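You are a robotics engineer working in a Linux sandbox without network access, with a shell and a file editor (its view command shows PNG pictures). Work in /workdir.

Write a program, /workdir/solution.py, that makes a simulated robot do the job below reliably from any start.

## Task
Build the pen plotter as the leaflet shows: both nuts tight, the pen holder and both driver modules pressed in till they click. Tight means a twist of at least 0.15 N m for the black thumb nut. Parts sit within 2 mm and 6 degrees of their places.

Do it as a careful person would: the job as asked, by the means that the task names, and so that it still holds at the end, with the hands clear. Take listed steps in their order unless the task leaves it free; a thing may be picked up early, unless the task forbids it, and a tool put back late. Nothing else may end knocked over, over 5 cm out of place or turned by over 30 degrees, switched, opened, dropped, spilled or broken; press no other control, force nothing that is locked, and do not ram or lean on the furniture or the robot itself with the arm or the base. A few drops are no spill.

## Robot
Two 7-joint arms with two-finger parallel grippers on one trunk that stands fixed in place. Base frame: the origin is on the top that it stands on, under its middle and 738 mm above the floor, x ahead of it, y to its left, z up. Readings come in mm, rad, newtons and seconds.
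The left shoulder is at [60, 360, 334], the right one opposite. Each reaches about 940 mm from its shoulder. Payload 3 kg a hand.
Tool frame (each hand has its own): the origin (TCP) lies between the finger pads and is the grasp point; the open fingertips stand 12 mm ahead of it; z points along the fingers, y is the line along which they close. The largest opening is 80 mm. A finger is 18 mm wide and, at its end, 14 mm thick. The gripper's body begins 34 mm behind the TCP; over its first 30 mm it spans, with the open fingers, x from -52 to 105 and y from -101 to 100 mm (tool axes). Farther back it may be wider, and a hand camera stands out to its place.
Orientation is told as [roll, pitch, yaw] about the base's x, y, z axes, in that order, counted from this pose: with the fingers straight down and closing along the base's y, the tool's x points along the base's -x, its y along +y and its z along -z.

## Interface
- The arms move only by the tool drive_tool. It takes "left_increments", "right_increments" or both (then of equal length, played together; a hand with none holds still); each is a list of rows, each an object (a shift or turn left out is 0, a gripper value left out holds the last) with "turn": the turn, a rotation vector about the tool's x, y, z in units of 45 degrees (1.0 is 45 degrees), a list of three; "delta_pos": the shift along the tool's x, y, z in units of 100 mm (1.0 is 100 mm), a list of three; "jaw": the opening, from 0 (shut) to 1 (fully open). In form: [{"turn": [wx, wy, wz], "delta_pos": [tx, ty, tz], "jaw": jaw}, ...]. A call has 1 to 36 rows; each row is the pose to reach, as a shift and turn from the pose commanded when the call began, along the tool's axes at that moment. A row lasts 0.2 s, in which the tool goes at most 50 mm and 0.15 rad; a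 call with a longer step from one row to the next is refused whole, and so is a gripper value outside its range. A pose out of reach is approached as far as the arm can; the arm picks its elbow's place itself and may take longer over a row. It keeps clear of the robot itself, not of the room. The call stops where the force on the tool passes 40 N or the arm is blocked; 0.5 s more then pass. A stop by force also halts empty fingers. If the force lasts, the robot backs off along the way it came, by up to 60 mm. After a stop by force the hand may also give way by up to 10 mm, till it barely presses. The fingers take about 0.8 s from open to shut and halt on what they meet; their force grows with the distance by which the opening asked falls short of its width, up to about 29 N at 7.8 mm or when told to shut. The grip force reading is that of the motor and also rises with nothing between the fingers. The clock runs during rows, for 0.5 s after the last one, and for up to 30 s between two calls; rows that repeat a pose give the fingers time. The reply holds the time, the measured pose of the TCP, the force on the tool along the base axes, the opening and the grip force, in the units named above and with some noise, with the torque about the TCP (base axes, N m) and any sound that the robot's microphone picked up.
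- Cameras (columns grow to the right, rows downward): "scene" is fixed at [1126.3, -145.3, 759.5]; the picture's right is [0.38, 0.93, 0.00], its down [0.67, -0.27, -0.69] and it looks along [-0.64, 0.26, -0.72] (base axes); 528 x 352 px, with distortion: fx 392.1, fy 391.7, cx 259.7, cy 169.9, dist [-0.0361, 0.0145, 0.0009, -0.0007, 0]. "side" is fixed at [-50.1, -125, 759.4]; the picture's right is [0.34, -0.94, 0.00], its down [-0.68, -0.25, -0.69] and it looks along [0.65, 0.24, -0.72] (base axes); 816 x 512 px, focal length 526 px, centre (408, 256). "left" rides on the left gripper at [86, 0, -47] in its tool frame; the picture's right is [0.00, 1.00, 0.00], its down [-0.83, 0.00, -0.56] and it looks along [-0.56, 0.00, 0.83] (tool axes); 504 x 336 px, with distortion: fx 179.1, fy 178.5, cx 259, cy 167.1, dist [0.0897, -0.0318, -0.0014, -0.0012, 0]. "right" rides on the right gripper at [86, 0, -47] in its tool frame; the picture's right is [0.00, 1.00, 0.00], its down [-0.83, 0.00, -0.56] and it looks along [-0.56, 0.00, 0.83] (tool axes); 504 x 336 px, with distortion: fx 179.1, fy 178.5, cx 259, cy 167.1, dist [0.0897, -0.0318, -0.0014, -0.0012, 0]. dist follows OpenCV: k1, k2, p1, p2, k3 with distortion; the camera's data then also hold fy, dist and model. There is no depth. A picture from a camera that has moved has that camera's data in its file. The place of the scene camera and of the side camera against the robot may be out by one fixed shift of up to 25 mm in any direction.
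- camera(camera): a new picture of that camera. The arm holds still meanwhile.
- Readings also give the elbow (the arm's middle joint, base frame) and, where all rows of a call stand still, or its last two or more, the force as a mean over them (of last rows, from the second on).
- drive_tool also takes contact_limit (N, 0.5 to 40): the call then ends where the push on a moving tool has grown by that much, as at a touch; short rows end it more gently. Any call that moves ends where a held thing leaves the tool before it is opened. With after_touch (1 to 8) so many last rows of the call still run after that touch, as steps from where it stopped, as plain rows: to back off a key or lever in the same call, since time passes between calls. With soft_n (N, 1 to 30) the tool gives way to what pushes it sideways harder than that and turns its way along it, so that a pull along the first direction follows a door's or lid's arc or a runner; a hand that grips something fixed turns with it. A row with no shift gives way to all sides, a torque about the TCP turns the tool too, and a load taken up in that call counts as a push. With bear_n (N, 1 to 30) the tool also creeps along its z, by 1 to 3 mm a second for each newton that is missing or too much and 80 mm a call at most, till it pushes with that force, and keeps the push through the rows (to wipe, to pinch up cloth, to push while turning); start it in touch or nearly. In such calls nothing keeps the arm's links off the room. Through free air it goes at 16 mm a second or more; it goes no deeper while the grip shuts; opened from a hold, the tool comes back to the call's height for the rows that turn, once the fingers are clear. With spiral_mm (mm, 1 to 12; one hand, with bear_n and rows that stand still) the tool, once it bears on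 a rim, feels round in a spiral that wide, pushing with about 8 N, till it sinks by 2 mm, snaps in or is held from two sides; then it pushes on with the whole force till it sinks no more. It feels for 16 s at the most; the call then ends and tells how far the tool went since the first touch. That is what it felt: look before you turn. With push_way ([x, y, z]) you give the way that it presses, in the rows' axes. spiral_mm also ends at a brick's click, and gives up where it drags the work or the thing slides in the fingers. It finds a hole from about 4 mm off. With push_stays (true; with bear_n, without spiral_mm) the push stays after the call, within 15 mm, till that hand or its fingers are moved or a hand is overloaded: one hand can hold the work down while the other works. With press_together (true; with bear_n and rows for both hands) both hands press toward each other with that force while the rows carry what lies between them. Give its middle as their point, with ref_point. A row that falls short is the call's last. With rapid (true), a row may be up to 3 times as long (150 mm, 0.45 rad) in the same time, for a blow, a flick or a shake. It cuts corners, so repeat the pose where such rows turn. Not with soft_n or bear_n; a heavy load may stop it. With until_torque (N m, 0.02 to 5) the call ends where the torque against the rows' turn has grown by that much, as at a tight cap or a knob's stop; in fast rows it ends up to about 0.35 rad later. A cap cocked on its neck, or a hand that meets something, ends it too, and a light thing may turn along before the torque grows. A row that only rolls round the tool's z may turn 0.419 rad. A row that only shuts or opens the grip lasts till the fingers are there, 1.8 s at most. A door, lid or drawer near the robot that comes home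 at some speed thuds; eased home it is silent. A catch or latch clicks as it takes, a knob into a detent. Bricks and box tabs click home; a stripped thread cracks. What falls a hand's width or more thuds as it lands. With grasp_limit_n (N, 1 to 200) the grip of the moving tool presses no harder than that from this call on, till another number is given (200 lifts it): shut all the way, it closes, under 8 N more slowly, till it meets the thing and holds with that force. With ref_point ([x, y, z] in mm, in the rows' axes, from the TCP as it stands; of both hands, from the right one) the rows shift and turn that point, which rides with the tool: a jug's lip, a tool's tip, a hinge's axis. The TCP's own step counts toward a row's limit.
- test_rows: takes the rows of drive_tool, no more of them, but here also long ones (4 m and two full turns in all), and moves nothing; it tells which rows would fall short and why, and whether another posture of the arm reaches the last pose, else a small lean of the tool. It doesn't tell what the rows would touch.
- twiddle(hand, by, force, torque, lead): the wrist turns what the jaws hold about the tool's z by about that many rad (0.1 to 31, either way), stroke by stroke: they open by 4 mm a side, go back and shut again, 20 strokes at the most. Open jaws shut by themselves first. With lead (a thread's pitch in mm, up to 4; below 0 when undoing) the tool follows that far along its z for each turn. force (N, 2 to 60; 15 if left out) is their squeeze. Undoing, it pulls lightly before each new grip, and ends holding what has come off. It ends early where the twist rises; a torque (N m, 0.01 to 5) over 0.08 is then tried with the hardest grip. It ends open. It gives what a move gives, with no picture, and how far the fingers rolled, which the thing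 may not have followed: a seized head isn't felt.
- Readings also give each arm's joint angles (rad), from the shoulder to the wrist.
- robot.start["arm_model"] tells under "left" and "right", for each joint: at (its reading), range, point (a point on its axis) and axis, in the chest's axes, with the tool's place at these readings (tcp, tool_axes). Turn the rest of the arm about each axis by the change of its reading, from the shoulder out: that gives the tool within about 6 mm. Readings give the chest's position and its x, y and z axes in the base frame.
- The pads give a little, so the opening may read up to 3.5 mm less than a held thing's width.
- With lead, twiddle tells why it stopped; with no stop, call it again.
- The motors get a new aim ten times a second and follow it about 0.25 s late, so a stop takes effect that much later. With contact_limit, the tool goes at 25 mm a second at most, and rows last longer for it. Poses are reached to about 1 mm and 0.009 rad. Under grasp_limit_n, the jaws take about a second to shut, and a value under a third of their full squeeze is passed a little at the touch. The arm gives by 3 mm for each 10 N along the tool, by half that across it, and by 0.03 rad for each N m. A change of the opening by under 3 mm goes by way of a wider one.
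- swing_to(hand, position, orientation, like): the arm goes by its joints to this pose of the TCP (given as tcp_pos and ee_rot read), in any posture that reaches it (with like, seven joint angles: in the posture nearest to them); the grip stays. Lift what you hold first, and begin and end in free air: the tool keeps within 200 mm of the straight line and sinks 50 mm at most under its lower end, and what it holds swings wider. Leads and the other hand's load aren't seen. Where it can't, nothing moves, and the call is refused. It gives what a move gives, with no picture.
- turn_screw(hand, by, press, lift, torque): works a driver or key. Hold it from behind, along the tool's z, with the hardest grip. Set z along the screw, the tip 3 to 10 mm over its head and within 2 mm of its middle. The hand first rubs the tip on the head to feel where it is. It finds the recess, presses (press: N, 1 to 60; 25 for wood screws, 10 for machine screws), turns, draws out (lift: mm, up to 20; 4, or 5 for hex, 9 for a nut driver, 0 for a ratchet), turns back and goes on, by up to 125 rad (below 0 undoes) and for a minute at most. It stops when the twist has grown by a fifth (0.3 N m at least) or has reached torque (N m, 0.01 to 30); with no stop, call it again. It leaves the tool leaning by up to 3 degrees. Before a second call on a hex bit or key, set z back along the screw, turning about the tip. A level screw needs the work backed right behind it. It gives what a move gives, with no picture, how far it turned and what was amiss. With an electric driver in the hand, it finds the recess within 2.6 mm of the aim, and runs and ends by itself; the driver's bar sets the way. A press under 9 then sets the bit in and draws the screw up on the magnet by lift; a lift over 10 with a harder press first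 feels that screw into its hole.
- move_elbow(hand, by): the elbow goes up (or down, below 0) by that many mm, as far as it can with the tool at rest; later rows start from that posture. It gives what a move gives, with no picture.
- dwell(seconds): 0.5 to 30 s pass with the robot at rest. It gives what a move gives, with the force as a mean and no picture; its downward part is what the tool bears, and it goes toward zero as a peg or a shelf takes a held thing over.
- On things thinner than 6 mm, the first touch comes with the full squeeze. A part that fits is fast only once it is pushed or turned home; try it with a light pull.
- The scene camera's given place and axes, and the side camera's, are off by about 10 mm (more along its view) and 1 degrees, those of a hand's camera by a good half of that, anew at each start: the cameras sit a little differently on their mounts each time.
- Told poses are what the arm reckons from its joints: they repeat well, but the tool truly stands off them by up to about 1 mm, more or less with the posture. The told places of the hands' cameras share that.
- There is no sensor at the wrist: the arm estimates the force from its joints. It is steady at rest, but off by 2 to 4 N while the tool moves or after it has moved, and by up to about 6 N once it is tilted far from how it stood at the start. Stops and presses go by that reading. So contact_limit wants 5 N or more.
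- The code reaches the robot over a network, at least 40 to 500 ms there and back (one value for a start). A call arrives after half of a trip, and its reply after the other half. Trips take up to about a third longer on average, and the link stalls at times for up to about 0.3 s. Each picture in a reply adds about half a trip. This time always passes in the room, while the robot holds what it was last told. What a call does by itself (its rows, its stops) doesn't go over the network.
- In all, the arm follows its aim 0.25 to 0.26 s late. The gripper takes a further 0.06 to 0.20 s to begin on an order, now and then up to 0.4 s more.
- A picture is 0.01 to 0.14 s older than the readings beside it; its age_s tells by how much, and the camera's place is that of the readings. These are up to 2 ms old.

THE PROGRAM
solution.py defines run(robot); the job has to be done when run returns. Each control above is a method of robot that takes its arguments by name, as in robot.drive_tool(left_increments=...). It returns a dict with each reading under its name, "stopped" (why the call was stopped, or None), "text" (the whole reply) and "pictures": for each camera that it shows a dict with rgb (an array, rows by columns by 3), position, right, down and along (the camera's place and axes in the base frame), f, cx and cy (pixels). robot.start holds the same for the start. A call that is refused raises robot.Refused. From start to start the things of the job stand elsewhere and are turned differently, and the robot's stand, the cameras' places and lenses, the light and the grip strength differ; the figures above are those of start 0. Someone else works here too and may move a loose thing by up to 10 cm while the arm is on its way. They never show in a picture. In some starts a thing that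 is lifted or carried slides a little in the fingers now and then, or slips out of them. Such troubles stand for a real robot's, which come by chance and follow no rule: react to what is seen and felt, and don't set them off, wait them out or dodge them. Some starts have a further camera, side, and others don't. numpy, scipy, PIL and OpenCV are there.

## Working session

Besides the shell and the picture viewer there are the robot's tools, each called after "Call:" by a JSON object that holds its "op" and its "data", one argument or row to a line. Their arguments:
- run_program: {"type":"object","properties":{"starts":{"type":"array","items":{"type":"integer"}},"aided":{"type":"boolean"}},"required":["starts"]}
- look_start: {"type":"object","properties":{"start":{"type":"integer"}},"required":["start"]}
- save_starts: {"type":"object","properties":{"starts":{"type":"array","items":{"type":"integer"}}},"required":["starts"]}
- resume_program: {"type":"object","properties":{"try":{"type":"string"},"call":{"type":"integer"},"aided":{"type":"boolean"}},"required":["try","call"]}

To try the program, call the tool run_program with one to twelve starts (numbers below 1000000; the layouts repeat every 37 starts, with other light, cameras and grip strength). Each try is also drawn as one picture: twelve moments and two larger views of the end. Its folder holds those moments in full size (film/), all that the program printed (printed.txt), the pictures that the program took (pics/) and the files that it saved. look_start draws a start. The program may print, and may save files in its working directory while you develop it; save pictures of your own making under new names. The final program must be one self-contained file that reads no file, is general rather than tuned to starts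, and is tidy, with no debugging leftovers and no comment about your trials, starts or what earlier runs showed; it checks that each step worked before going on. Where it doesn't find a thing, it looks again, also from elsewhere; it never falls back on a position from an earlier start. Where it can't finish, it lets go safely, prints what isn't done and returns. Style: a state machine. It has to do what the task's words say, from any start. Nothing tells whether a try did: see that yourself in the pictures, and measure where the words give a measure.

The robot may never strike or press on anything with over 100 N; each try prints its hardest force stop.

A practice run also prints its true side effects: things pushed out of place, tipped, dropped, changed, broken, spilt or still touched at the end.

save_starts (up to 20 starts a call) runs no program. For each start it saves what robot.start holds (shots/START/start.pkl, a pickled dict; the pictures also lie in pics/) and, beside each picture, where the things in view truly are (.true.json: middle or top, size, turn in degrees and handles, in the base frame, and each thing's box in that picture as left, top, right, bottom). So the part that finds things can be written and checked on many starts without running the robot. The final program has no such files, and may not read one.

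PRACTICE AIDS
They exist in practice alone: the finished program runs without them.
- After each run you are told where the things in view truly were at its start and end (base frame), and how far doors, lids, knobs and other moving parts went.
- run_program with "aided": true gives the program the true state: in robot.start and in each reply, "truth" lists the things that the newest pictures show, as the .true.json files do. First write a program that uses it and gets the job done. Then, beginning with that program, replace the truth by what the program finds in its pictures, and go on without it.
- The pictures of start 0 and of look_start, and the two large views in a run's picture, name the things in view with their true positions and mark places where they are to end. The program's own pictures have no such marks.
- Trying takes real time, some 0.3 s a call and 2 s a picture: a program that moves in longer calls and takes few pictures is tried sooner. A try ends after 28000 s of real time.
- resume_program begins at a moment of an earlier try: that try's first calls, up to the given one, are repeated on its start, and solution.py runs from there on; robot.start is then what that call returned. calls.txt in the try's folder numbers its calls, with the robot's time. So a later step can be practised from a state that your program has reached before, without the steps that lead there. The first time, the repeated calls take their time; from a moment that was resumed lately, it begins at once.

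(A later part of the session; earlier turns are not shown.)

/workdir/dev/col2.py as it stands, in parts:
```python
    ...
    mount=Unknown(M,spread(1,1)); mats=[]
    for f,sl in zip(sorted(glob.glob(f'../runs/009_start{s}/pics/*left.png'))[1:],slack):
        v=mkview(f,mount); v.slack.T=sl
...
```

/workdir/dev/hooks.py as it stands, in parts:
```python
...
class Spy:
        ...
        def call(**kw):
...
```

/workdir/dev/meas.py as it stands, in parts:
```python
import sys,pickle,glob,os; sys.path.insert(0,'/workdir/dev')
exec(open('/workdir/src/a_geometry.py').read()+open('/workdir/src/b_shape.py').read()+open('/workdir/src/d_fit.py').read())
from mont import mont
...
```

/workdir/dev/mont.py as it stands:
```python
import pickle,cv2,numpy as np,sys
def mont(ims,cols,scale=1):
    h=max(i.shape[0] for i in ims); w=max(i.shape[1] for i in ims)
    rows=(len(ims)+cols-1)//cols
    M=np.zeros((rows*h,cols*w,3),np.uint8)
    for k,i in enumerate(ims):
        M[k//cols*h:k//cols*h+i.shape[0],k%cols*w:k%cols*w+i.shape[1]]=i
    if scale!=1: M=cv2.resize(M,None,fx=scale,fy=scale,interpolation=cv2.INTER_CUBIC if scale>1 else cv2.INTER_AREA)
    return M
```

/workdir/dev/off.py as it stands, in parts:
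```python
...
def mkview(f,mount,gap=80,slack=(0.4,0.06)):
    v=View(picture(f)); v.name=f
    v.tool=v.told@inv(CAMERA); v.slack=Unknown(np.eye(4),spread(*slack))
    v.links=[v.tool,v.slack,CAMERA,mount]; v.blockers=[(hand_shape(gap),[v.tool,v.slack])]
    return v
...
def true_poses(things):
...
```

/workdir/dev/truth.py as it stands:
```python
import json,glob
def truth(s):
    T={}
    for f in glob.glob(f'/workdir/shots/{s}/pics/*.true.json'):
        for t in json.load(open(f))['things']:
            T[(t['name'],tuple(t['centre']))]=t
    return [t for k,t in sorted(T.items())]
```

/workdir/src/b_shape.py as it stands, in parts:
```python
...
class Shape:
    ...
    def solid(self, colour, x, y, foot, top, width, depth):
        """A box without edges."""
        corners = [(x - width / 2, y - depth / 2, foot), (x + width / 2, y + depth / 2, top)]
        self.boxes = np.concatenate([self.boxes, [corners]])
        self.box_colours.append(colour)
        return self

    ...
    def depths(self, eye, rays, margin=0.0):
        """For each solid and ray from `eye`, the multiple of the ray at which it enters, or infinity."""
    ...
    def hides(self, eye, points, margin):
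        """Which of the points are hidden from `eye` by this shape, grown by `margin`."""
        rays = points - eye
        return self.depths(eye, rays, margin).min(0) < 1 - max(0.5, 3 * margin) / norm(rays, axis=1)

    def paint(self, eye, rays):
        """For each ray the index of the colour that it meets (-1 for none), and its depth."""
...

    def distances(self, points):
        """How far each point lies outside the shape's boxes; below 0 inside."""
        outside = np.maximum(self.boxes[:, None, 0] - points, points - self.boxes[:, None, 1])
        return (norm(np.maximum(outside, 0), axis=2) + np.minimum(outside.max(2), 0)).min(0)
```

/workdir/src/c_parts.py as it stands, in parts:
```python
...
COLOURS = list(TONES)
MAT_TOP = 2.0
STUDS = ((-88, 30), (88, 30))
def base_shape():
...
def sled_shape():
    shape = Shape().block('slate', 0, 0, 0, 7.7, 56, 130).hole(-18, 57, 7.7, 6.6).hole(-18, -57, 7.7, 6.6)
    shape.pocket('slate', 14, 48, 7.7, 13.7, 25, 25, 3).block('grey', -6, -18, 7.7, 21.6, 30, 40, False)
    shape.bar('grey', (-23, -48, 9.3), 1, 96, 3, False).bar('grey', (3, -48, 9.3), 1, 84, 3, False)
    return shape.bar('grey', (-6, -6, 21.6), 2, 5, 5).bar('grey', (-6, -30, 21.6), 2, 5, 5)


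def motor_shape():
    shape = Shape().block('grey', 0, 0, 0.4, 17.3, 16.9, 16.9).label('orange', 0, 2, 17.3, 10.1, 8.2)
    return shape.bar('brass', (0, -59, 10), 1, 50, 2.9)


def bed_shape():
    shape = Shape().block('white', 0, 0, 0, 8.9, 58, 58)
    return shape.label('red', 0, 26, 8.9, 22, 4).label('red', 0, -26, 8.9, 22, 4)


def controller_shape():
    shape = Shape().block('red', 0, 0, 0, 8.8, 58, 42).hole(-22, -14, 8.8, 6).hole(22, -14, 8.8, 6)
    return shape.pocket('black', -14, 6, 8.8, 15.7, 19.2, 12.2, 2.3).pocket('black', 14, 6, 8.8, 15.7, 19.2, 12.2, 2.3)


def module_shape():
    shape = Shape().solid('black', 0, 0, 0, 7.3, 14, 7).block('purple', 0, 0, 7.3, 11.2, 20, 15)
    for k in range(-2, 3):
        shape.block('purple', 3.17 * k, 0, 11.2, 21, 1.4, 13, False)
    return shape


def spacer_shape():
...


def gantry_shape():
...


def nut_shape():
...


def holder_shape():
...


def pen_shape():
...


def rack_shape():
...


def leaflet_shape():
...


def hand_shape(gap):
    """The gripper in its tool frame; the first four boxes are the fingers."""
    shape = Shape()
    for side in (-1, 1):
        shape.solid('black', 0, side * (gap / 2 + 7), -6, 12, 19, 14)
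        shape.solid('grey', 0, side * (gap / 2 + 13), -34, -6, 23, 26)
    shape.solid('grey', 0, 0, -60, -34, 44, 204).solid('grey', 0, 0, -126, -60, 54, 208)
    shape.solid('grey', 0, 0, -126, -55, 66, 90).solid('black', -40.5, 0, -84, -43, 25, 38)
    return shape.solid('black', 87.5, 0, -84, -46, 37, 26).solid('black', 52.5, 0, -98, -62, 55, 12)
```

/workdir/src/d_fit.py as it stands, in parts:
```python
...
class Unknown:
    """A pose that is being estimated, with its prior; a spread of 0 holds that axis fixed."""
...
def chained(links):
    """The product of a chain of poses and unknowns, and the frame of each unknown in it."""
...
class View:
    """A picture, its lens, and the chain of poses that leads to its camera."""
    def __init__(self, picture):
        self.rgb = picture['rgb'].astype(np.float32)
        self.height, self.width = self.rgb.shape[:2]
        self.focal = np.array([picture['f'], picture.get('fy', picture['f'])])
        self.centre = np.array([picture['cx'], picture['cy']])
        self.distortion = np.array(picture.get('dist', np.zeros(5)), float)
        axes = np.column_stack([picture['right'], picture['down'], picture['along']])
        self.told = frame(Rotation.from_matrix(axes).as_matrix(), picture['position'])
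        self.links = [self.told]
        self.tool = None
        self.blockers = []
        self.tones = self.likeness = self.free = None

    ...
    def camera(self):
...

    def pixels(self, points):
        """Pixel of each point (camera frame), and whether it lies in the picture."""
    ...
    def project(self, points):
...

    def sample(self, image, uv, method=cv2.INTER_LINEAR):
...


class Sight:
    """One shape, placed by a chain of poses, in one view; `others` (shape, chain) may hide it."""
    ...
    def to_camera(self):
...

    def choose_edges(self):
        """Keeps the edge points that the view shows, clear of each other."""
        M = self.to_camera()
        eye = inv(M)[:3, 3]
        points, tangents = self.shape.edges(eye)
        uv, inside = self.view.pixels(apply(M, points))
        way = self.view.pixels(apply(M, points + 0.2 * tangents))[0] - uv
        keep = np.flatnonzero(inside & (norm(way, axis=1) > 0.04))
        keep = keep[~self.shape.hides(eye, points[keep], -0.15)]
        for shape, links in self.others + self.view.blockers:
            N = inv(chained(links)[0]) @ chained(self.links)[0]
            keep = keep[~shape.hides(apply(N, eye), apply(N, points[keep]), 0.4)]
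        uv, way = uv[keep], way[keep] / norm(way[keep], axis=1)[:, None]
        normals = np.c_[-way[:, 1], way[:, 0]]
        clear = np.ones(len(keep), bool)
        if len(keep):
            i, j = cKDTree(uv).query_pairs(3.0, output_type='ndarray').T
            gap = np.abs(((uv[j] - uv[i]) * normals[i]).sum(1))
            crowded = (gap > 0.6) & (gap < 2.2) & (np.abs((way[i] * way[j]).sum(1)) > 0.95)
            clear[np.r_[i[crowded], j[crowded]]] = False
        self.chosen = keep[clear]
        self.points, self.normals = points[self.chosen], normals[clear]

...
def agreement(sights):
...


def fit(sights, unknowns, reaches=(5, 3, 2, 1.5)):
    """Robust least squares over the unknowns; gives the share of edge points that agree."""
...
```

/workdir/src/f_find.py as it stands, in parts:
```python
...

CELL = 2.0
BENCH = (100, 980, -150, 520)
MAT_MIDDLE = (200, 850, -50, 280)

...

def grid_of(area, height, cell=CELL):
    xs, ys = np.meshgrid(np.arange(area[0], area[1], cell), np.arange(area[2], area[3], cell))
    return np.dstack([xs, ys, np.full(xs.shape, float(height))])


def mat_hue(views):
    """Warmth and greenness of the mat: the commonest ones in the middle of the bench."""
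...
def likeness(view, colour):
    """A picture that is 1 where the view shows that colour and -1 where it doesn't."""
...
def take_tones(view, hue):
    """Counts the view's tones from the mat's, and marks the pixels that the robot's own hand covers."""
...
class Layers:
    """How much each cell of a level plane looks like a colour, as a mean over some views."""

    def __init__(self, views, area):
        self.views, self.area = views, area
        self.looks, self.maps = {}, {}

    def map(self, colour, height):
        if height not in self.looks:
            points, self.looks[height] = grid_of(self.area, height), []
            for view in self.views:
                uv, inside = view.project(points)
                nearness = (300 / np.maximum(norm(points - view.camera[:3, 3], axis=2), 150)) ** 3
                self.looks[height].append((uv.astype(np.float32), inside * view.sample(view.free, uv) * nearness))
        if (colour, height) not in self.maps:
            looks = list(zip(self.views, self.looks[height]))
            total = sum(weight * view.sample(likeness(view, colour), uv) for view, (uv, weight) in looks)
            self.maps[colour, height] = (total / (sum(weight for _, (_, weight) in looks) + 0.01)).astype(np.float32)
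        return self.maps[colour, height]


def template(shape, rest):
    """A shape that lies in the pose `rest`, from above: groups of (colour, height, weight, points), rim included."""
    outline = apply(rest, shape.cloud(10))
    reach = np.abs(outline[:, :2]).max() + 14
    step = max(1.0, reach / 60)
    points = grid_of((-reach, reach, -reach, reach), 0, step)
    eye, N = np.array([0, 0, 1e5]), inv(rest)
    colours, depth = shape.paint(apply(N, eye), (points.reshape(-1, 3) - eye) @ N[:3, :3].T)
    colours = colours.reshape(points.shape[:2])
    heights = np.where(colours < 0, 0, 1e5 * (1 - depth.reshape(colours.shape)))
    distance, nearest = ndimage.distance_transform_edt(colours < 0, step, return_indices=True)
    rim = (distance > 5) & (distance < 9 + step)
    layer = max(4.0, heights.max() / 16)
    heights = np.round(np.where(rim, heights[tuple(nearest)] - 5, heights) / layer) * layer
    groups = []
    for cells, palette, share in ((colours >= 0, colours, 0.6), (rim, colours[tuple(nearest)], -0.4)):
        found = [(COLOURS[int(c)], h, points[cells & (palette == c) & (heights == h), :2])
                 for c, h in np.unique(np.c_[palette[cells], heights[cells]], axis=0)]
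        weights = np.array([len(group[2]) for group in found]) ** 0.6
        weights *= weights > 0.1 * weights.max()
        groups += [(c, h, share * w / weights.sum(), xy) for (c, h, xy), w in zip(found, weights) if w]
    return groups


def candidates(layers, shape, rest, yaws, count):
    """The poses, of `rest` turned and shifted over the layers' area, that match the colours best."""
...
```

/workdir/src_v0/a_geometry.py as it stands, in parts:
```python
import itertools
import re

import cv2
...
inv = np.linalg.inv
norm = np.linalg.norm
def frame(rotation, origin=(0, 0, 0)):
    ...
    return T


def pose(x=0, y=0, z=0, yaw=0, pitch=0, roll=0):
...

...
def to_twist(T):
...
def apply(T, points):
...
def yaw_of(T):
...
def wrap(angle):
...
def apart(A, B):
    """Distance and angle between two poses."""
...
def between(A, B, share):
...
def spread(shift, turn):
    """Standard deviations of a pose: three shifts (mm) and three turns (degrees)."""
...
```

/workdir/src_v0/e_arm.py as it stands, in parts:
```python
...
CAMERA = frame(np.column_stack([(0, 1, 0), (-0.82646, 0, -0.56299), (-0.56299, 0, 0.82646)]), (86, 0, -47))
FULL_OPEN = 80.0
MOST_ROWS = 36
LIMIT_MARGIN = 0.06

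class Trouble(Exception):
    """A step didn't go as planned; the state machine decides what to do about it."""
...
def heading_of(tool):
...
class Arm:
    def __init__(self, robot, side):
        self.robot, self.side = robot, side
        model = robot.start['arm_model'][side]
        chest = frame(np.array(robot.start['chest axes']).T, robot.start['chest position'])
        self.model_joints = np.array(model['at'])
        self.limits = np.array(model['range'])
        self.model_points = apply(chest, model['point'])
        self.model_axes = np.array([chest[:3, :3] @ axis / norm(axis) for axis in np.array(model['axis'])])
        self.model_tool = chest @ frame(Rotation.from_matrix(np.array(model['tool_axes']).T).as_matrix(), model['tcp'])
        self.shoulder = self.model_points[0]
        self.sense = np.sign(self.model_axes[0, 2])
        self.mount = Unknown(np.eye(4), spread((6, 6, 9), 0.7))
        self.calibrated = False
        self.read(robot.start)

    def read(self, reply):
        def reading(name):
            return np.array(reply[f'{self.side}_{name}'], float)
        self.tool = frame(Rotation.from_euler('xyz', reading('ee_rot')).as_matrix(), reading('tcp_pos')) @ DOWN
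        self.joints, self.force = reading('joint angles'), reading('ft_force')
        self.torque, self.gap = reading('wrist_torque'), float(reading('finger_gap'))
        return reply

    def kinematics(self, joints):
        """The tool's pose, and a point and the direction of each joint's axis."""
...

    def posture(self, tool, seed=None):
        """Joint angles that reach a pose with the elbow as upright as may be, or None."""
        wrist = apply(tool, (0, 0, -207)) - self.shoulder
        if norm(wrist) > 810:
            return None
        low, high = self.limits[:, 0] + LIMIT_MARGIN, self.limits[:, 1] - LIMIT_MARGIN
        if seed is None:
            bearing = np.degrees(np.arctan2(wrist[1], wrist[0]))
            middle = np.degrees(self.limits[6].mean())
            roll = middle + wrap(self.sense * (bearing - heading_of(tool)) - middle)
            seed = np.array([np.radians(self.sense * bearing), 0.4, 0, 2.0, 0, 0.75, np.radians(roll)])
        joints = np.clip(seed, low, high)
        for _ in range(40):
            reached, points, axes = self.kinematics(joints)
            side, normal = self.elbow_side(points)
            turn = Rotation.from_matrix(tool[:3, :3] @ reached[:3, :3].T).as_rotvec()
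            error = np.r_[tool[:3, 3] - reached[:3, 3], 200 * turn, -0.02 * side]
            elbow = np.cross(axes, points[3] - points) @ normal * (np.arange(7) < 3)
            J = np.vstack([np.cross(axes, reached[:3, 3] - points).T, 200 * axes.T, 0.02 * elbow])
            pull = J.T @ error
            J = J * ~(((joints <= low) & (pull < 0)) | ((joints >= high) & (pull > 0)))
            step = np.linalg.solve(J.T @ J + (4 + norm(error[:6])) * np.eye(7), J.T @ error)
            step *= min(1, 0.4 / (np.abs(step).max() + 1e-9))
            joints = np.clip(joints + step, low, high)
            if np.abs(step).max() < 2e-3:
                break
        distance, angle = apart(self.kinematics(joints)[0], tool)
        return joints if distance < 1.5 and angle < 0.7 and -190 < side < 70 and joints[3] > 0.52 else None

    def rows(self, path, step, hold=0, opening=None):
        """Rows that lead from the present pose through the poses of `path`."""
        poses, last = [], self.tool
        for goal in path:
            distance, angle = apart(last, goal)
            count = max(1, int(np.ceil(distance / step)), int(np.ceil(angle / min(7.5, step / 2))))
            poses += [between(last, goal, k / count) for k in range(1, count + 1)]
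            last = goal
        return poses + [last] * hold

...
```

```bash
cd /workdir && python3 - <<'E'
s=open('src/a_geometry.py').read()
s=s.replace("import itertools\nimport re\n","import itertools\nfrom dataclasses import dataclass\n")
open('src/a_geometry.py','w').write(s)

s=open('src/c_parts.py').read()
s=s.replace("""    shape.solid('grey', 0, 0, -126, -55, 66, 90).solid('black', -40.5, 0, -84, -43, 25, 38)
""","""    shape.solid('grey', 0, 0, -126, -55, 66, 90).solid('grey', 0, 22, -170, -115, 88, 132)
    shape.solid('black', -40.5, 0, -84, -43, 25, 38)
""")
s+='''@dataclass
class Pinch:
    """Where the fingers may take a part: closing along its x or y, their tips `floor` above its foot."""
    across: str
    width: float
    floor: float
    height: float
    shifts: tuple = (0,)
    cost: float = 0


class Kind:
    """A sort of part. `rest` is how it lies as supplied, and it looks the same after a turn by `symmetry`."""

    def __init__(self, name, shape, rest, symmetry, pinches=()):
        self.name, self.shape, self.rest, self.symmetry, self.pinches = name, shape, rest, symmetry, pinches
        self.size = np.ptp(shape.cloud(50), axis=0).max()
        self.cloud = shape.cloud(np.clip(self.size / 40, 3, 8))
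        self.middle = (self.cloud.min(0) + self.cloud.max(0)) / 2


ROUND = 0
ON_MAT = pose(z=MAT_TOP)
BASE = Kind('base', base_shape(), pose(z=16.8), 360)
RACK = Kind('rack', rack_shape(), ON_MAT, 360)
LEAFLET = Kind('leaflet', leaflet_shape(), pose(z=4, roll=62.5), 360)
SLED = Kind('sled', sled_shape(), ON_MAT, 360, [Pinch('x', 56, 1.5, 5, (-8, -16, 0, -24))])
MOTOR = Kind('motor', motor_shape(), ON_MAT, 360, [Pinch('x', 18, 7.5, 12, (-1,)), Pinch('y', 18, 12.7, 15, cost=6)])
BED = Kind('bed', bed_shape(), ON_MAT, 180, [Pinch('x', 58, 1.5, 5, (0, -8, 8)), Pinch('y', 58, 1.5, 5, (0, -8, 8))])
CONTROLLER = Kind('controller', controller_shape(), ON_MAT, 360, [Pinch('y', 42, 1.5, 5, (0, -6, -12, -16))])
MODULE = Kind('module', module_shape(), pose(z=11), 180, [Pinch('x', 14, 12.2, 17), Pinch('y', 13, 12.2, 17)])
SPACER = Kind('spacer', spacer_shape(), ON_MAT, ROUND, [Pinch('y', 20, 46, 55)])
GANTRY = Kind('gantry', gantry_shape(), ON_MAT, 360, [Pinch('y', 36, 1.5, 6, (2, -8, 12))])
NUT = Kind('nut', nut_shape(), ON_MAT, ROUND, [Pinch('y', 24, 3, 10)])
HOLDER = Kind('holder', holder_shape(), pose(z=8), 360, [Pinch('x', 22, 12, 18, (14, 0, 20)), Pinch('y', 60, 12, 18)])
PEN = Kind('pen', pen_shape(), pose(z=8), ROUND, [Pinch('y', 15, 70, 80)])


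@dataclass
class Step:
    """A step of the leaflet: a part goes `stroke` mm down onto its `seat` in the frame of an earlier step's part."""
    name: str
    kind: Kind
    parent: str
    seat: np.ndarray
    stroke: float
    fastening: str = None


STEPS = [
    Step('sled', SLED, 'base', pose(), 7),
    Step('sled motor', MOTOR, 'sled', pose(14, 48, 7.7), 6),
    Step('paper bed', BED, 'sled', pose(-6, -18, 21.6), 6.5),
    Step('controller', CONTROLLER, 'base', pose(66, -52.4), 7),
    Step('right module', MODULE, 'controller', pose(14, 6, 8.8), 7, 'click'),
    Step('left module', MODULE, 'controller', pose(-14, 6, 8.8), 7, 'click'),
    Step('left spacer', SPACER, 'base', pose(*STUDS[0]), 84),
    Step('right spacer', SPACER, 'base', pose(*STUDS[1]), 84),
    Step('gantry', GANTRY, 'base', pose(0, 30, 64), 20),
    Step('left nut', NUT, 'base', pose(*STUDS[0], 74), 10, 'screw'),
    Step('right nut', NUT, 'base', pose(*STUDS[1], 74), 10, 'screw'),
    Step('gantry motor', MOTOR, 'gantry', pose(46, 5, 9.8, -90), 6),
    Step('pen holder', HOLDER, 'gantry', pose(-6, -29, 9.8), 10, 'click'),
    Step('pen', PEN, 'pen holder', pose(0, -19, -39), 63),
]


'''
open('src/c_parts.py','w').write(s)

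s=open('src/e_arm.py').read()
s=s[:s.index("    def rows(self")]
s=s.replace("""        self.read(robot.start)
""","""        self.load = None
        self.read(robot.start)
""").replace("""        self.torque, self.gap = reading('wrist_torque'), float(reading('finger_gap'))
        return reply
""","""        self.torque, self.gap = reading('wrist_torque'), float(reading('finger_gap'))
        self.aim = self.tool if aim is None or apart(aim, self.tool)[0] > 2 else between(aim, self.tool, 0.3)
        return reply
""").replace("    def read(self, reply):\n",'''    def read(self, reply, aim=None):
        """Takes in a reply; rows count from the pose last commanded, which `self.aim` keeps track of."""
''')
s=s.replace("""            bearing = np.degrees(np.arctan2(wrist[1], wrist[0]))
            middle = np.degrees(self.limits[6].mean())
            roll = middle + wrap(self.sense * (bearing - heading_of(tool)) - middle)
            seed = np.array([np.radians(self.sense * bearing), 0.4, 0, 2.0, 0, 0.75, np.radians(roll)])
""","""            bearing = self.bearing(tool)
            seed = np.radians([self.sense * bearing, 23, 0, 115, 0, 43, self.sense * (bearing - self.heading(tool))])
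""")
s=s.replace("""    def posture(self, tool""",'''    def bearing(self, tool):
        wrist = apply(tool, WRIST) - self.shoulder
        return np.degrees(np.arctan2(wrist[1], wrist[0]))

    def heading(self, tool):
        """The hand's heading, in that turn of the wrist which lies within its range."""
        middle = self.bearing(tool) - self.sense * np.degrees(self.limits[6].mean())
        return middle + wrap(heading_of(tool) - middle)

    def posture(self, tool''').replace("""        wrist = apply(tool, (0, 0, -207)) - self.shoulder
        if norm(wrist) > 810:""","""        if norm(apply(tool, WRIST) - self.shoulder) > 810:""").replace("FULL_OPEN = 80.0","WRIST = (0, 0, -207)\nFULL_OPEN = 80.0")
s+='''    def line(self, start, goal, step):
        """Poses `step` mm apart from `start` to `goal`, turning the way round that the wrist allows."""
        headings = self.heading(start), self.heading(goal)
        tilts = [pose(yaw=-heading) @ frame(T[:3, :3]) for heading, T in zip(headings, (start, goal))]
        angle = abs(headings[1] - headings[0]) + apart(*tilts)[1]
        count = max(1, int(np.ceil(apart(start, goal)[0] / step)), int(np.ceil(angle / min(7, step / 3))))
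        return [pose(*(start[:3, 3] + share * (goal - start)[:3, 3]), np.interp(share, (0, 1), headings))
                @ between(*tilts, share) for share in np.arange(1, count + 1) / count]

    def drive(self, poses, opening=None, **options):
        """Plays the poses as rows, and gives the reply of the last call."""
        jaw = {} if opening is None else {'jaw': float(np.clip(opening / FULL_OPEN, 0, 1))}
        most = MOST_ROWS if apart(self.aim, poses[len(poses) // 2])[1] < 60 else MOST_ROWS // 2
        for first in range(0, len(poses), most):
            batch = poses[first:first + most]
            rows = [{'delta_pos': (twist[:3] / 100).tolist(), 'turn': (twist[3:] / (np.pi / 4)).tolist(), **jaw}
                    for twist in (to_twist(inv(self.aim) @ T) for T in batch)]
            reply = self.robot.drive_tool(**{f'{self.side}_increments': rows}, **options)
            self.read(reply, None if reply['stopped'] else batch[-1])
            if reply['stopped'] or apart(self.tool, batch[-1])[0] > 8:
                break
        return reply

    def move(self, *goals, step=30, opening=None, **options):
        """Goes through the goals by straight lines, or raises Trouble."""
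        poses = [T for start, goal in zip((self.aim,) + goals, goals) for T in self.line(start, goal, step)]
        reply = self.drive(poses + poses[-1:], opening, **options)
        distance, angle = apart(self.tool, goals[-1])
        if reply['stopped'] or distance > 4 or angle > 2:
            raise Trouble(f'the {self.side} hand did not arrive: {reply["stopped"] or "out of reach"}')

    def feel(self, goal, step, limit=TOUCH):
        """Goes toward the goal until it touches something, and tells whether it did."""
        return bool(self.drive(self.line(self.aim, goal, step), contact_limit=limit)['stopped'])

    def set_opening(self, opening):
        self.drive([self.aim], opening)


'''
s=s.replace("LIMIT_MARGIN = 0.06","LIMIT_MARGIN = 0.08\nTOUCH = 6.0")
open('src/e_arm.py','w').write(s)

s=open('src/f_find.py').read()
s=s.replace("CELL = 2.0\n","").replace("cell=CELL","cell").replace("def __init__(self, views, area):\n        self.views, self.area = views, area","def __init__(self, views, area, cell):\n        self.views, self.area, self.cell = views, area, cell")
s=s.replace("grid_of(self.area, height)","grid_of(self.area, height, self.cell)").replace("CELL","layers.cell")
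s=s.replace("""    layer = max(4.0, heights.max() / 16)
    heights = np.round(np.where(rim, heights[tuple(nearest)] - 5, heights) / layer) * layer
""","""    layer = max(4.0, reach / 25)
    heights = np.round(np.where(rim, heights[tuple(nearest)] - 5, heights) / layer) * layer
""").replace("((colours >= 0, colours, 0.6), (rim, colours[tuple(nearest)], -0.4)):\n","((colours >= 0, colours, 0.6), (rim, colours[tuple(nearest)], -0.4)):\n        cells = cells & (heights < TALLEST)\n")
s=s.replace("MAT_MIDDLE = ","TALLEST = 110\nMAT_MIDDLE = ")
s=s.replace("""        peaks += [(score[r, c], layers.area[0] + c * layers.cell, layers.area[2] + r * layers.cell, yaw)
                  for r, c in zip(rows, columns)]""","""        peaks += [(score[r, c], layers.area[0] + c * layers.cell, layers.area[2] + r * layers.cell, yaw)
                  for r, c in zip(rows, columns)]""")
open('src/f_find.py','w').write(s)
E
cat > src/g_bench.py <<'E'
# ----------------------------------------------------------------------------
# The bench: what lies where, kept up to date from the hands' pictures
# ----------------------------------------------------------------------------

LARGE = 100
LANDMARKS = (BED, GANTRY, CONTROLLER, SLED, BASE)
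SUPPLY = LANDMARKS + (HOLDER, PEN, MODULE, MODULE, RACK, NUT, NUT, SPACER, SPACER, MOTOR, MOTOR, LEAFLET)


class Thing:
    """A thing on the bench. T is its pose, None while unknown; `step` is the step that has mounted it."""

    def __init__(self, kind):
        self.kind, self.T, self.step = kind, None, None

    @property
    def middle(self):
        return apply(self.T, self.kind.middle)


def level_unknown(kind, T, shift, turn, height=0.0):
    """A chain of poses for a thing that may be shifted and turned on a level surface, and its unknown."""
    round_one = kind.symmetry == ROUND and abs(T[2, 2]) > 0.9
    unknown = Unknown(pose(*T[:3, 3]), spread((shift, shift, height), (0, 0, 0 if round_one else turn)))
    return [unknown, frame(T[:3, :3])], unknown


def colour_share(sight):
    """How much of the shape the view shows, and how much of that has the right colour."""
    view, M = sight.view, sight.to_camera()
    eye = inv(M)[:3, 3]
    points = sight.shape.probes
    colours, depth = sight.shape.paint(eye, points - eye)
    points, colours = eye + (points - eye)[colours >= 0] * depth[colours >= 0, None], colours[colours >= 0]
    uv, shown = view.pixels(apply(M, points))
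    shown &= ~sight.hidden(eye, points)
    right = np.zeros(len(points))
    for colour in np.unique(colours):
        right[colours == colour] = view.sample(likeness(view, COLOURS[colour]), uv[None])[0, colours == colour] > 0
    return shown.mean(), (right * shown).sum() / max(shown.sum(), 1)


def merit(sights):
    """How well a fitted shape suits the pictures, from 0 to 1, and how much of it the best picture shows."""
    shown, right = np.array([colour_share(sight) for sight in sights] + [(1e-6, 0)]).T
    return agreement(sights) * min(1, 0.3 + (shown @ right) / shown.sum()), shown.max()


class Bench:
    def __init__(self, robot):
        self.robot = robot
        self.things = [Thing(kind) for kind in SUPPLY]
        self.base = self.of_kind(BASE)[0]
        self.hue = None

    def of_kind(self, kind):
        return [thing for thing in self.things if thing.kind is kind]

    def known(self, *but):
        return [thing for thing in self.things if thing.T is not None and thing not in but]

    def mounted(self, name):
        return self.base if name == 'base' else next((t for t in self.things if t.step and t.step.name == name), None)

    def seat(self, step):
        return self.mounted(step.parent).T @ step.seat

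    def cloud(self, *but):
        return np.vstack([apply(thing.T, thing.kind.cloud) for thing in self.known(*but)])

    def view(self, arm):
        view = View(self.robot.camera(camera=arm.side)['pictures'][arm.side])
        view.tool, view.slack = view.told @ inv(CAMERA), Unknown(np.eye(4), spread(0.4, 0.06))
        view.links = [view.tool, view.slack, CAMERA, arm.mount]
        view.blockers = [(hand_shape(arm.gap), [view.tool, view.slack])]
        if self.hue is not None:
            take_tones(view, self.hue)
        return view

    def sights(self, views, thing, links):
        """The thing, placed by `links`, in those views that show some of it."""
        points = apply(chained(links)[0], thing.kind.shape.probes)
        sights = []
        for view in views:
            if view.project(points)[1].mean() > 0.1:
                eye = view.camera[:3, 3]
                way = (points.mean(0) - eye) / norm(points.mean(0) - eye)
                others = [(other.kind.shape, [other.T]) for other in self.known(thing) if other.kind is not LEAFLET and
                          norm(np.cross(other.middle - eye, way)) < 0.7 * (other.kind.size + thing.kind.size)]
                sights.append(Sight(view, thing.kind.shape, links, others))
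        return sights

    def try_at(self, views, thing, T, reaches, shift=6, turn=4, height=0.0):
        """Fits the thing near a pose. Gives the merit, how much of it is seen, and the fitted pose."""
        links, unknown = level_unknown(thing.kind, T, shift, turn, height)
        sights = self.sights(views, thing, links)
        fit(sights, [unknown], reaches)
        return (*merit(sights), chained(links)[0])

    def find(self, views, things, area=BENCH):
        """Searches the views for these things, and sets the pose of each one that it is sure of."""
        layers = {cell: Layers(views, area, cell) for cell in (2.0, 4.0)}
        proposals = {}
        for thing in things:
            kind, thing.T = thing.kind, None
            if kind not in proposals:
                limit = 40 if kind is LEAFLET else kind.symmetry / 2
                yaws = np.arange(-limit, limit + 1e-3, 15 if kind.size < 30 else 6)
                proposals[kind] = candidates(layers[4.0 if kind.size > LARGE else 2.0], kind.shape, kind.rest, yaws, 6)
            best = 0
            for score, T in proposals[kind]:
                if score > 0.2 and score > best and not self.taken(thing, T):
                    quality, shown, T = self.try_at(views, thing, T, (8, 5, 3, 2, 1.5))
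                    log('     cand', kind.name, '%.2f %.2f %.2f' % (score, quality, shown), T[:3, 3], '%.0f' % yaw_of(T))
                    if quality > SURE and shown > 0.25 and score * quality > best and not self.taken(thing, T):
                        best, found = score * quality, T
            if best:
                thing.T = found

    def taken(self, thing, T):
        """Whether another thing already fills the room that this one would take."""
        middle = apply(T, thing.kind.middle)
        return any(np.isfinite(other.kind.shape.depths(apply(inv(other.T), middle + 1e3 * Z), -other.T[2:3, :3])).any()
                   and (other.kind is not RACK or thing.kind.rest is ON_MAT) and other.kind is not LEAFLET
                   for other in self.known(thing)) if thing.kind is not RACK else False

    def adjust(self, views, arm, things, reaches, shift):
        """Fits the camera's place on the hand and the things' poses to all views at once."""
        chains = [level_unknown(thing.kind, thing.T, shift, shift / 2, 0.3) for thing in things]
        sights = [s for thing, (links, _) in zip(things, chains) for s in self.sights(views, thing, links)]
        quality = fit(sights, [arm.mount] + [u for _, u in chains] + [view.slack for view in views], reaches)
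        for thing, (links, _) in zip(things, chains):
            thing.T = chained(links)[0]
        return quality

    def calibrate(self, views, arm):
        """Finds where the camera truly sits on the hand, from the large parts."""
        self.hue = mat_hue(views)
        for view in views:
            take_tones(view, self.hue)
        layers = Layers(views, BENCH, 4.0)
        landmarks = [thing for thing in self.things if thing.kind in LANDMARKS]
        for thing in landmarks:
            kind = thing.kind
            yaws = np.arange(-kind.symmetry / 2, kind.symmetry / 2, 6)
            thing.T = next((T for _, T in candidates(layers, kind.shape, kind.rest, yaws, 1)), None)
        quality = self.adjust(views, arm, [t for t in landmarks if t.T is not None], (12, 9, 7, 5, 3, 2, 1.5), 8)
        for thing in landmarks:
            thing.T = None
        return quality


SURE = 0.6
E
python3 - <<'E'
s=open('/workdir/src/d_fit.py').read()
s=s.replace("""        for shape, links in self.others + self.view.blockers:
            N = inv(chained(links)[0]) @ chained(self.links)[0]
            keep = keep[~shape.hides(apply(N, eye), apply(N, points[keep]), 0.4)]
""","""        keep = keep[~self.hidden(eye, points[keep])]
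""").replace("""    def choose_edges(self):""",'''    def hidden(self, eye, points):
        """Which points of this shape lie behind other shapes."""
        hidden, T = np.zeros(len(points), bool), chained(self.links)[0]
        for shape, links in self.others + self.view.blockers:
            N = inv(chained(links)[0]) @ T
            hidden |= shape.hides(apply(N, eye), apply(N, points), 0.4)
        return hidden

    def choose_edges(self):''').replace("        self.tool = None\n","        self.tool = self.slack = None\n")
open('/workdir/src/d_fit.py','w').write(s)
s=open('/workdir/src/b_shape.py').read()
s=s.replace("""    def distances(self""",'''    @cached_property
    def probes(self):
        """A few hundred points spread through the shape's outline, to sample its colours by."""
        points = self.cloud(np.ptp(self.cloud(50), axis=0).max() / 50)
        points = points[np.random.default_rng(0).permutation(len(points))[:300]]
        return points + 0.06 * (points.mean(0) - points)

    def distances(self''')
open('/workdir/src/b_shape.py','w').write(s)
s=open('/workdir/src/a_geometry.py').read()
s=s.replace("from dataclasses import dataclass\n","from dataclasses import dataclass\nfrom functools import cached_property\n")
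open('/workdir/src/a_geometry.py','w').write(s)
E
cd dev && cat > det.py <<'E'
from off import *
from types import SimpleNamespace as NS
V=sys.argv[1]=='v'
def log(*a):
    if V: print(*a)
for s in map(int,sys.argv[2:]):
    t0=time.time(); th=true_poses(truth(s))
    arm=NS(mount=Unknown(np.eye(4),spread((6,6,9),0.7)))
    views=[mkview(f,arm.mount) for f in sorted(glob.glob(f'../runs/009_start{s}/pics/*left.png'))[1:]]
    B=Bench(None); q=B.calibrate(views,arm); t1=time.time()
    B.find(views,B.things); t2=time.time()
    q2=B.adjust(views,arm,B.known(),(3,2,1.5),2)
    line=''
    for t in B.things:
        if t.T is None: line+=' %s MISSING'%t.kind.name; continue
        d,a=min((norm((t.T-U)[:2,3]),abs(wrap(yaw_of(t.T)-yaw_of(U)))) for k,U in th if k==t.kind.name)
        if d>1.6 or (a>1.2 and t.kind.symmetry): line+=' %s %.1f/%.1f'%(t.kind.name,d,a)
    print(s,'%.2f %.2f'%(q,q2),to_twist(arm.mount.T)*[1,1,1,57,57,57],'%.0f %.0f %.0f s'%(t1-t0,t2-t1,time.time()-t2),line)
E
export OMP_NUM_THREADS=1 OPENBLAS_NUM_THREADS=1; python3 det.py v 1 | cut -c1-70 | paste - - | column -t -s$'\t' | cut -c1-200 & python3 det.py q 0 2 > /tmp/c.txt; wait; cat /tmp/c.txt
```

```text
bash: column: command not found
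Traceback (most recent call last):
  File "/workdir/dev/det.py", line 11, in <module>
    B.find(views,B.things); t2=time.time()
    ~~~~~~^^^^^^^^^^^^^^^^
  File "SRC", line 992, in find
NameError: name 'log' is not defined
Traceback (most recent call last):
  File "/workdir/dev/det.py", line 11, in <module>
    B.find(views,B.things); t2=time.time()
    ~~~~~~^^^^^^^^^^^^^^^^
  File "SRC", line 992, in find
NameError: name 'log' is not defined
```

```bash
cd /workdir/dev && cat >> off.py <<'E'
VERBOSE=[False]
def log(*a):
    if VERBOSE[0]: print(*a)
E
python3 - <<'E'
s=open('det.py').read()
s=s.replace("""V=sys.argv[1]=='v'
def log(*a):
    if V: print(*a)
""","VERBOSE[0]=sys.argv[1]=='v'\n")
open('det.py','w').write(s)
E
export OMP_NUM_THREADS=1 OPENBLAS_NUM_THREADS=1; python3 det.py v 1 | sed 's/     cand //' & python3 det.py q 0 2 5 7 > /tmp/c.txt; python3 det.py q 9 11 13; wait; cat /tmp/c.txt
```

```text
bed 0.85 0.99 1.00 [342.06  52.15   2.  ] 6
gantry 0.44 0.90 1.00 [537.29 -44.49   2.  ] -10
gantry 0.43 0.65 1.00 [537.2  -44.46   2.  ] 170
controller 0.69 0.88 1.00 [714.92 -27.04   2.  ] 32
sled 0.72 0.94 1.00 [344.03 190.04   2.  ] 12
base 0.85 0.87 1.00 [522.63 168.05  16.8 ] -10
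base 0.83 0.48 1.00 [522.7  167.71  16.8 ] 170
holder 0.72 0.97 1.00 [730.73 225.03   8.  ] -2
pen 0.89 0.39 1.00 [783.   220.91   8.  ] 0
pen 0.30 0.07 0.82 [868.43 -24.44   8.  ] -0
pen 0.29 0.05 0.89 [158.92 -74.26   8.  ] -0
pen 0.29 0.08 0.87 [347.22 326.21   8.  ] -0
pen 0.28 0.09 0.79 [733.62 444.93   8.  ] -0
pen 0.28 0.08 0.74 [875.05 231.     8.  ] 0
module 0.72 0.98 1.00 [727.74 130.75  11.  ] 3
module 0.71 0.99 1.00 [775.8 129.2  11. ] -4
module 0.72 0.98 1.00 [727.74 130.75  11.  ] 3
rack 0.66 0.75 0.83 [753.5  191.78   2.  ] 178
rack 0.62 0.92 0.87 [753.59 191.91   2.  ] -2
nut 0.84 0.96 1.00 [715.13  64.97   2.  ] -0
nut 0.69 0.91 1.00 [778.24 -72.57   2.  ] -0
nut 0.63 0.32 1.00 [607.5 337.6   2. ] 0
spacer 0.75 0.79 1.00 [268.96 208.99   2.  ] -0
spacer 0.63 0.86 1.00 [237.77 156.02   2.  ] -0
spacer 0.63 0.86 1.00 [237.77 156.02   2.  ] -0
motor 0.67 0.95 1.00 [376.48 -11.68   2.  ] 17
motor 0.45 0.96 1.00 [189.06 120.03   2.  ] 4
leaflet 0.65 1.00 0.31 [467.72 345.87   4.  ] -9
1 0.89 0.92 [ 2.66  3.56 -2.9  -0.13 -0.04 -0.19] 7 21 1 s  pen MISSING module 0.6/1.6 module 0.8/4.1 leaflet 3.7/0.2
9 0.93 0.93 [ 2.16  6.14 -8.2  -0.07 -0.07 -0.52] 7 20 1 s  pen MISSING module 1.2/3.4 module 0.9/3.7 leaflet 3.1/0.1
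11 0.90 0.93 [ 0.29  3.34 -5.98 -0.09 -0.47  0.39] 6 21 2 s  module 1.9/1.8 module 1.3/1.7 nut 2.0/28.0 nut 2.0/1.0 leaflet 3.1/0.6
13 0.89 0.93 [-2.07 -3.19 -5.24  0.36  0.09 -0.29] 6 22 1 s  bed 1.9/0.0 pen MISSING spacer 2.2/29.0 spacer 1.9/16.0 motor 1.8/0.1 leaflet 4.1/0.3
0 0.94 0.95 [-0.19  3.92 -8.84 -0.05 -0.07  0.15] 7 21 1 s  module 0.4/1.7 module 0.8/1.2 leaflet 23.3/0.5
2 0.94 0.93 [ 1.64 -3.16 -6.54 -0.55  0.2  -0.22] 6 19 1 s  module 1.6/2.0 module 1.3/2.7 leaflet 3.8/0.3
5 0.91 0.92 [ 1.87 -3.91  3.81 -0.23 -0.45  0.41] 5 16 1 s  module 0.6/1.6 module 0.5/1.6 leaflet 11.7/4.2
7 0.95 0.95 [  2.53  -1.02 -12.3    0.48  -0.09  -0.55] 5 18 2 s  pen MISSING module 1.1/1.6 module 1.2/2.8 leaflet 2.8/0.0
```

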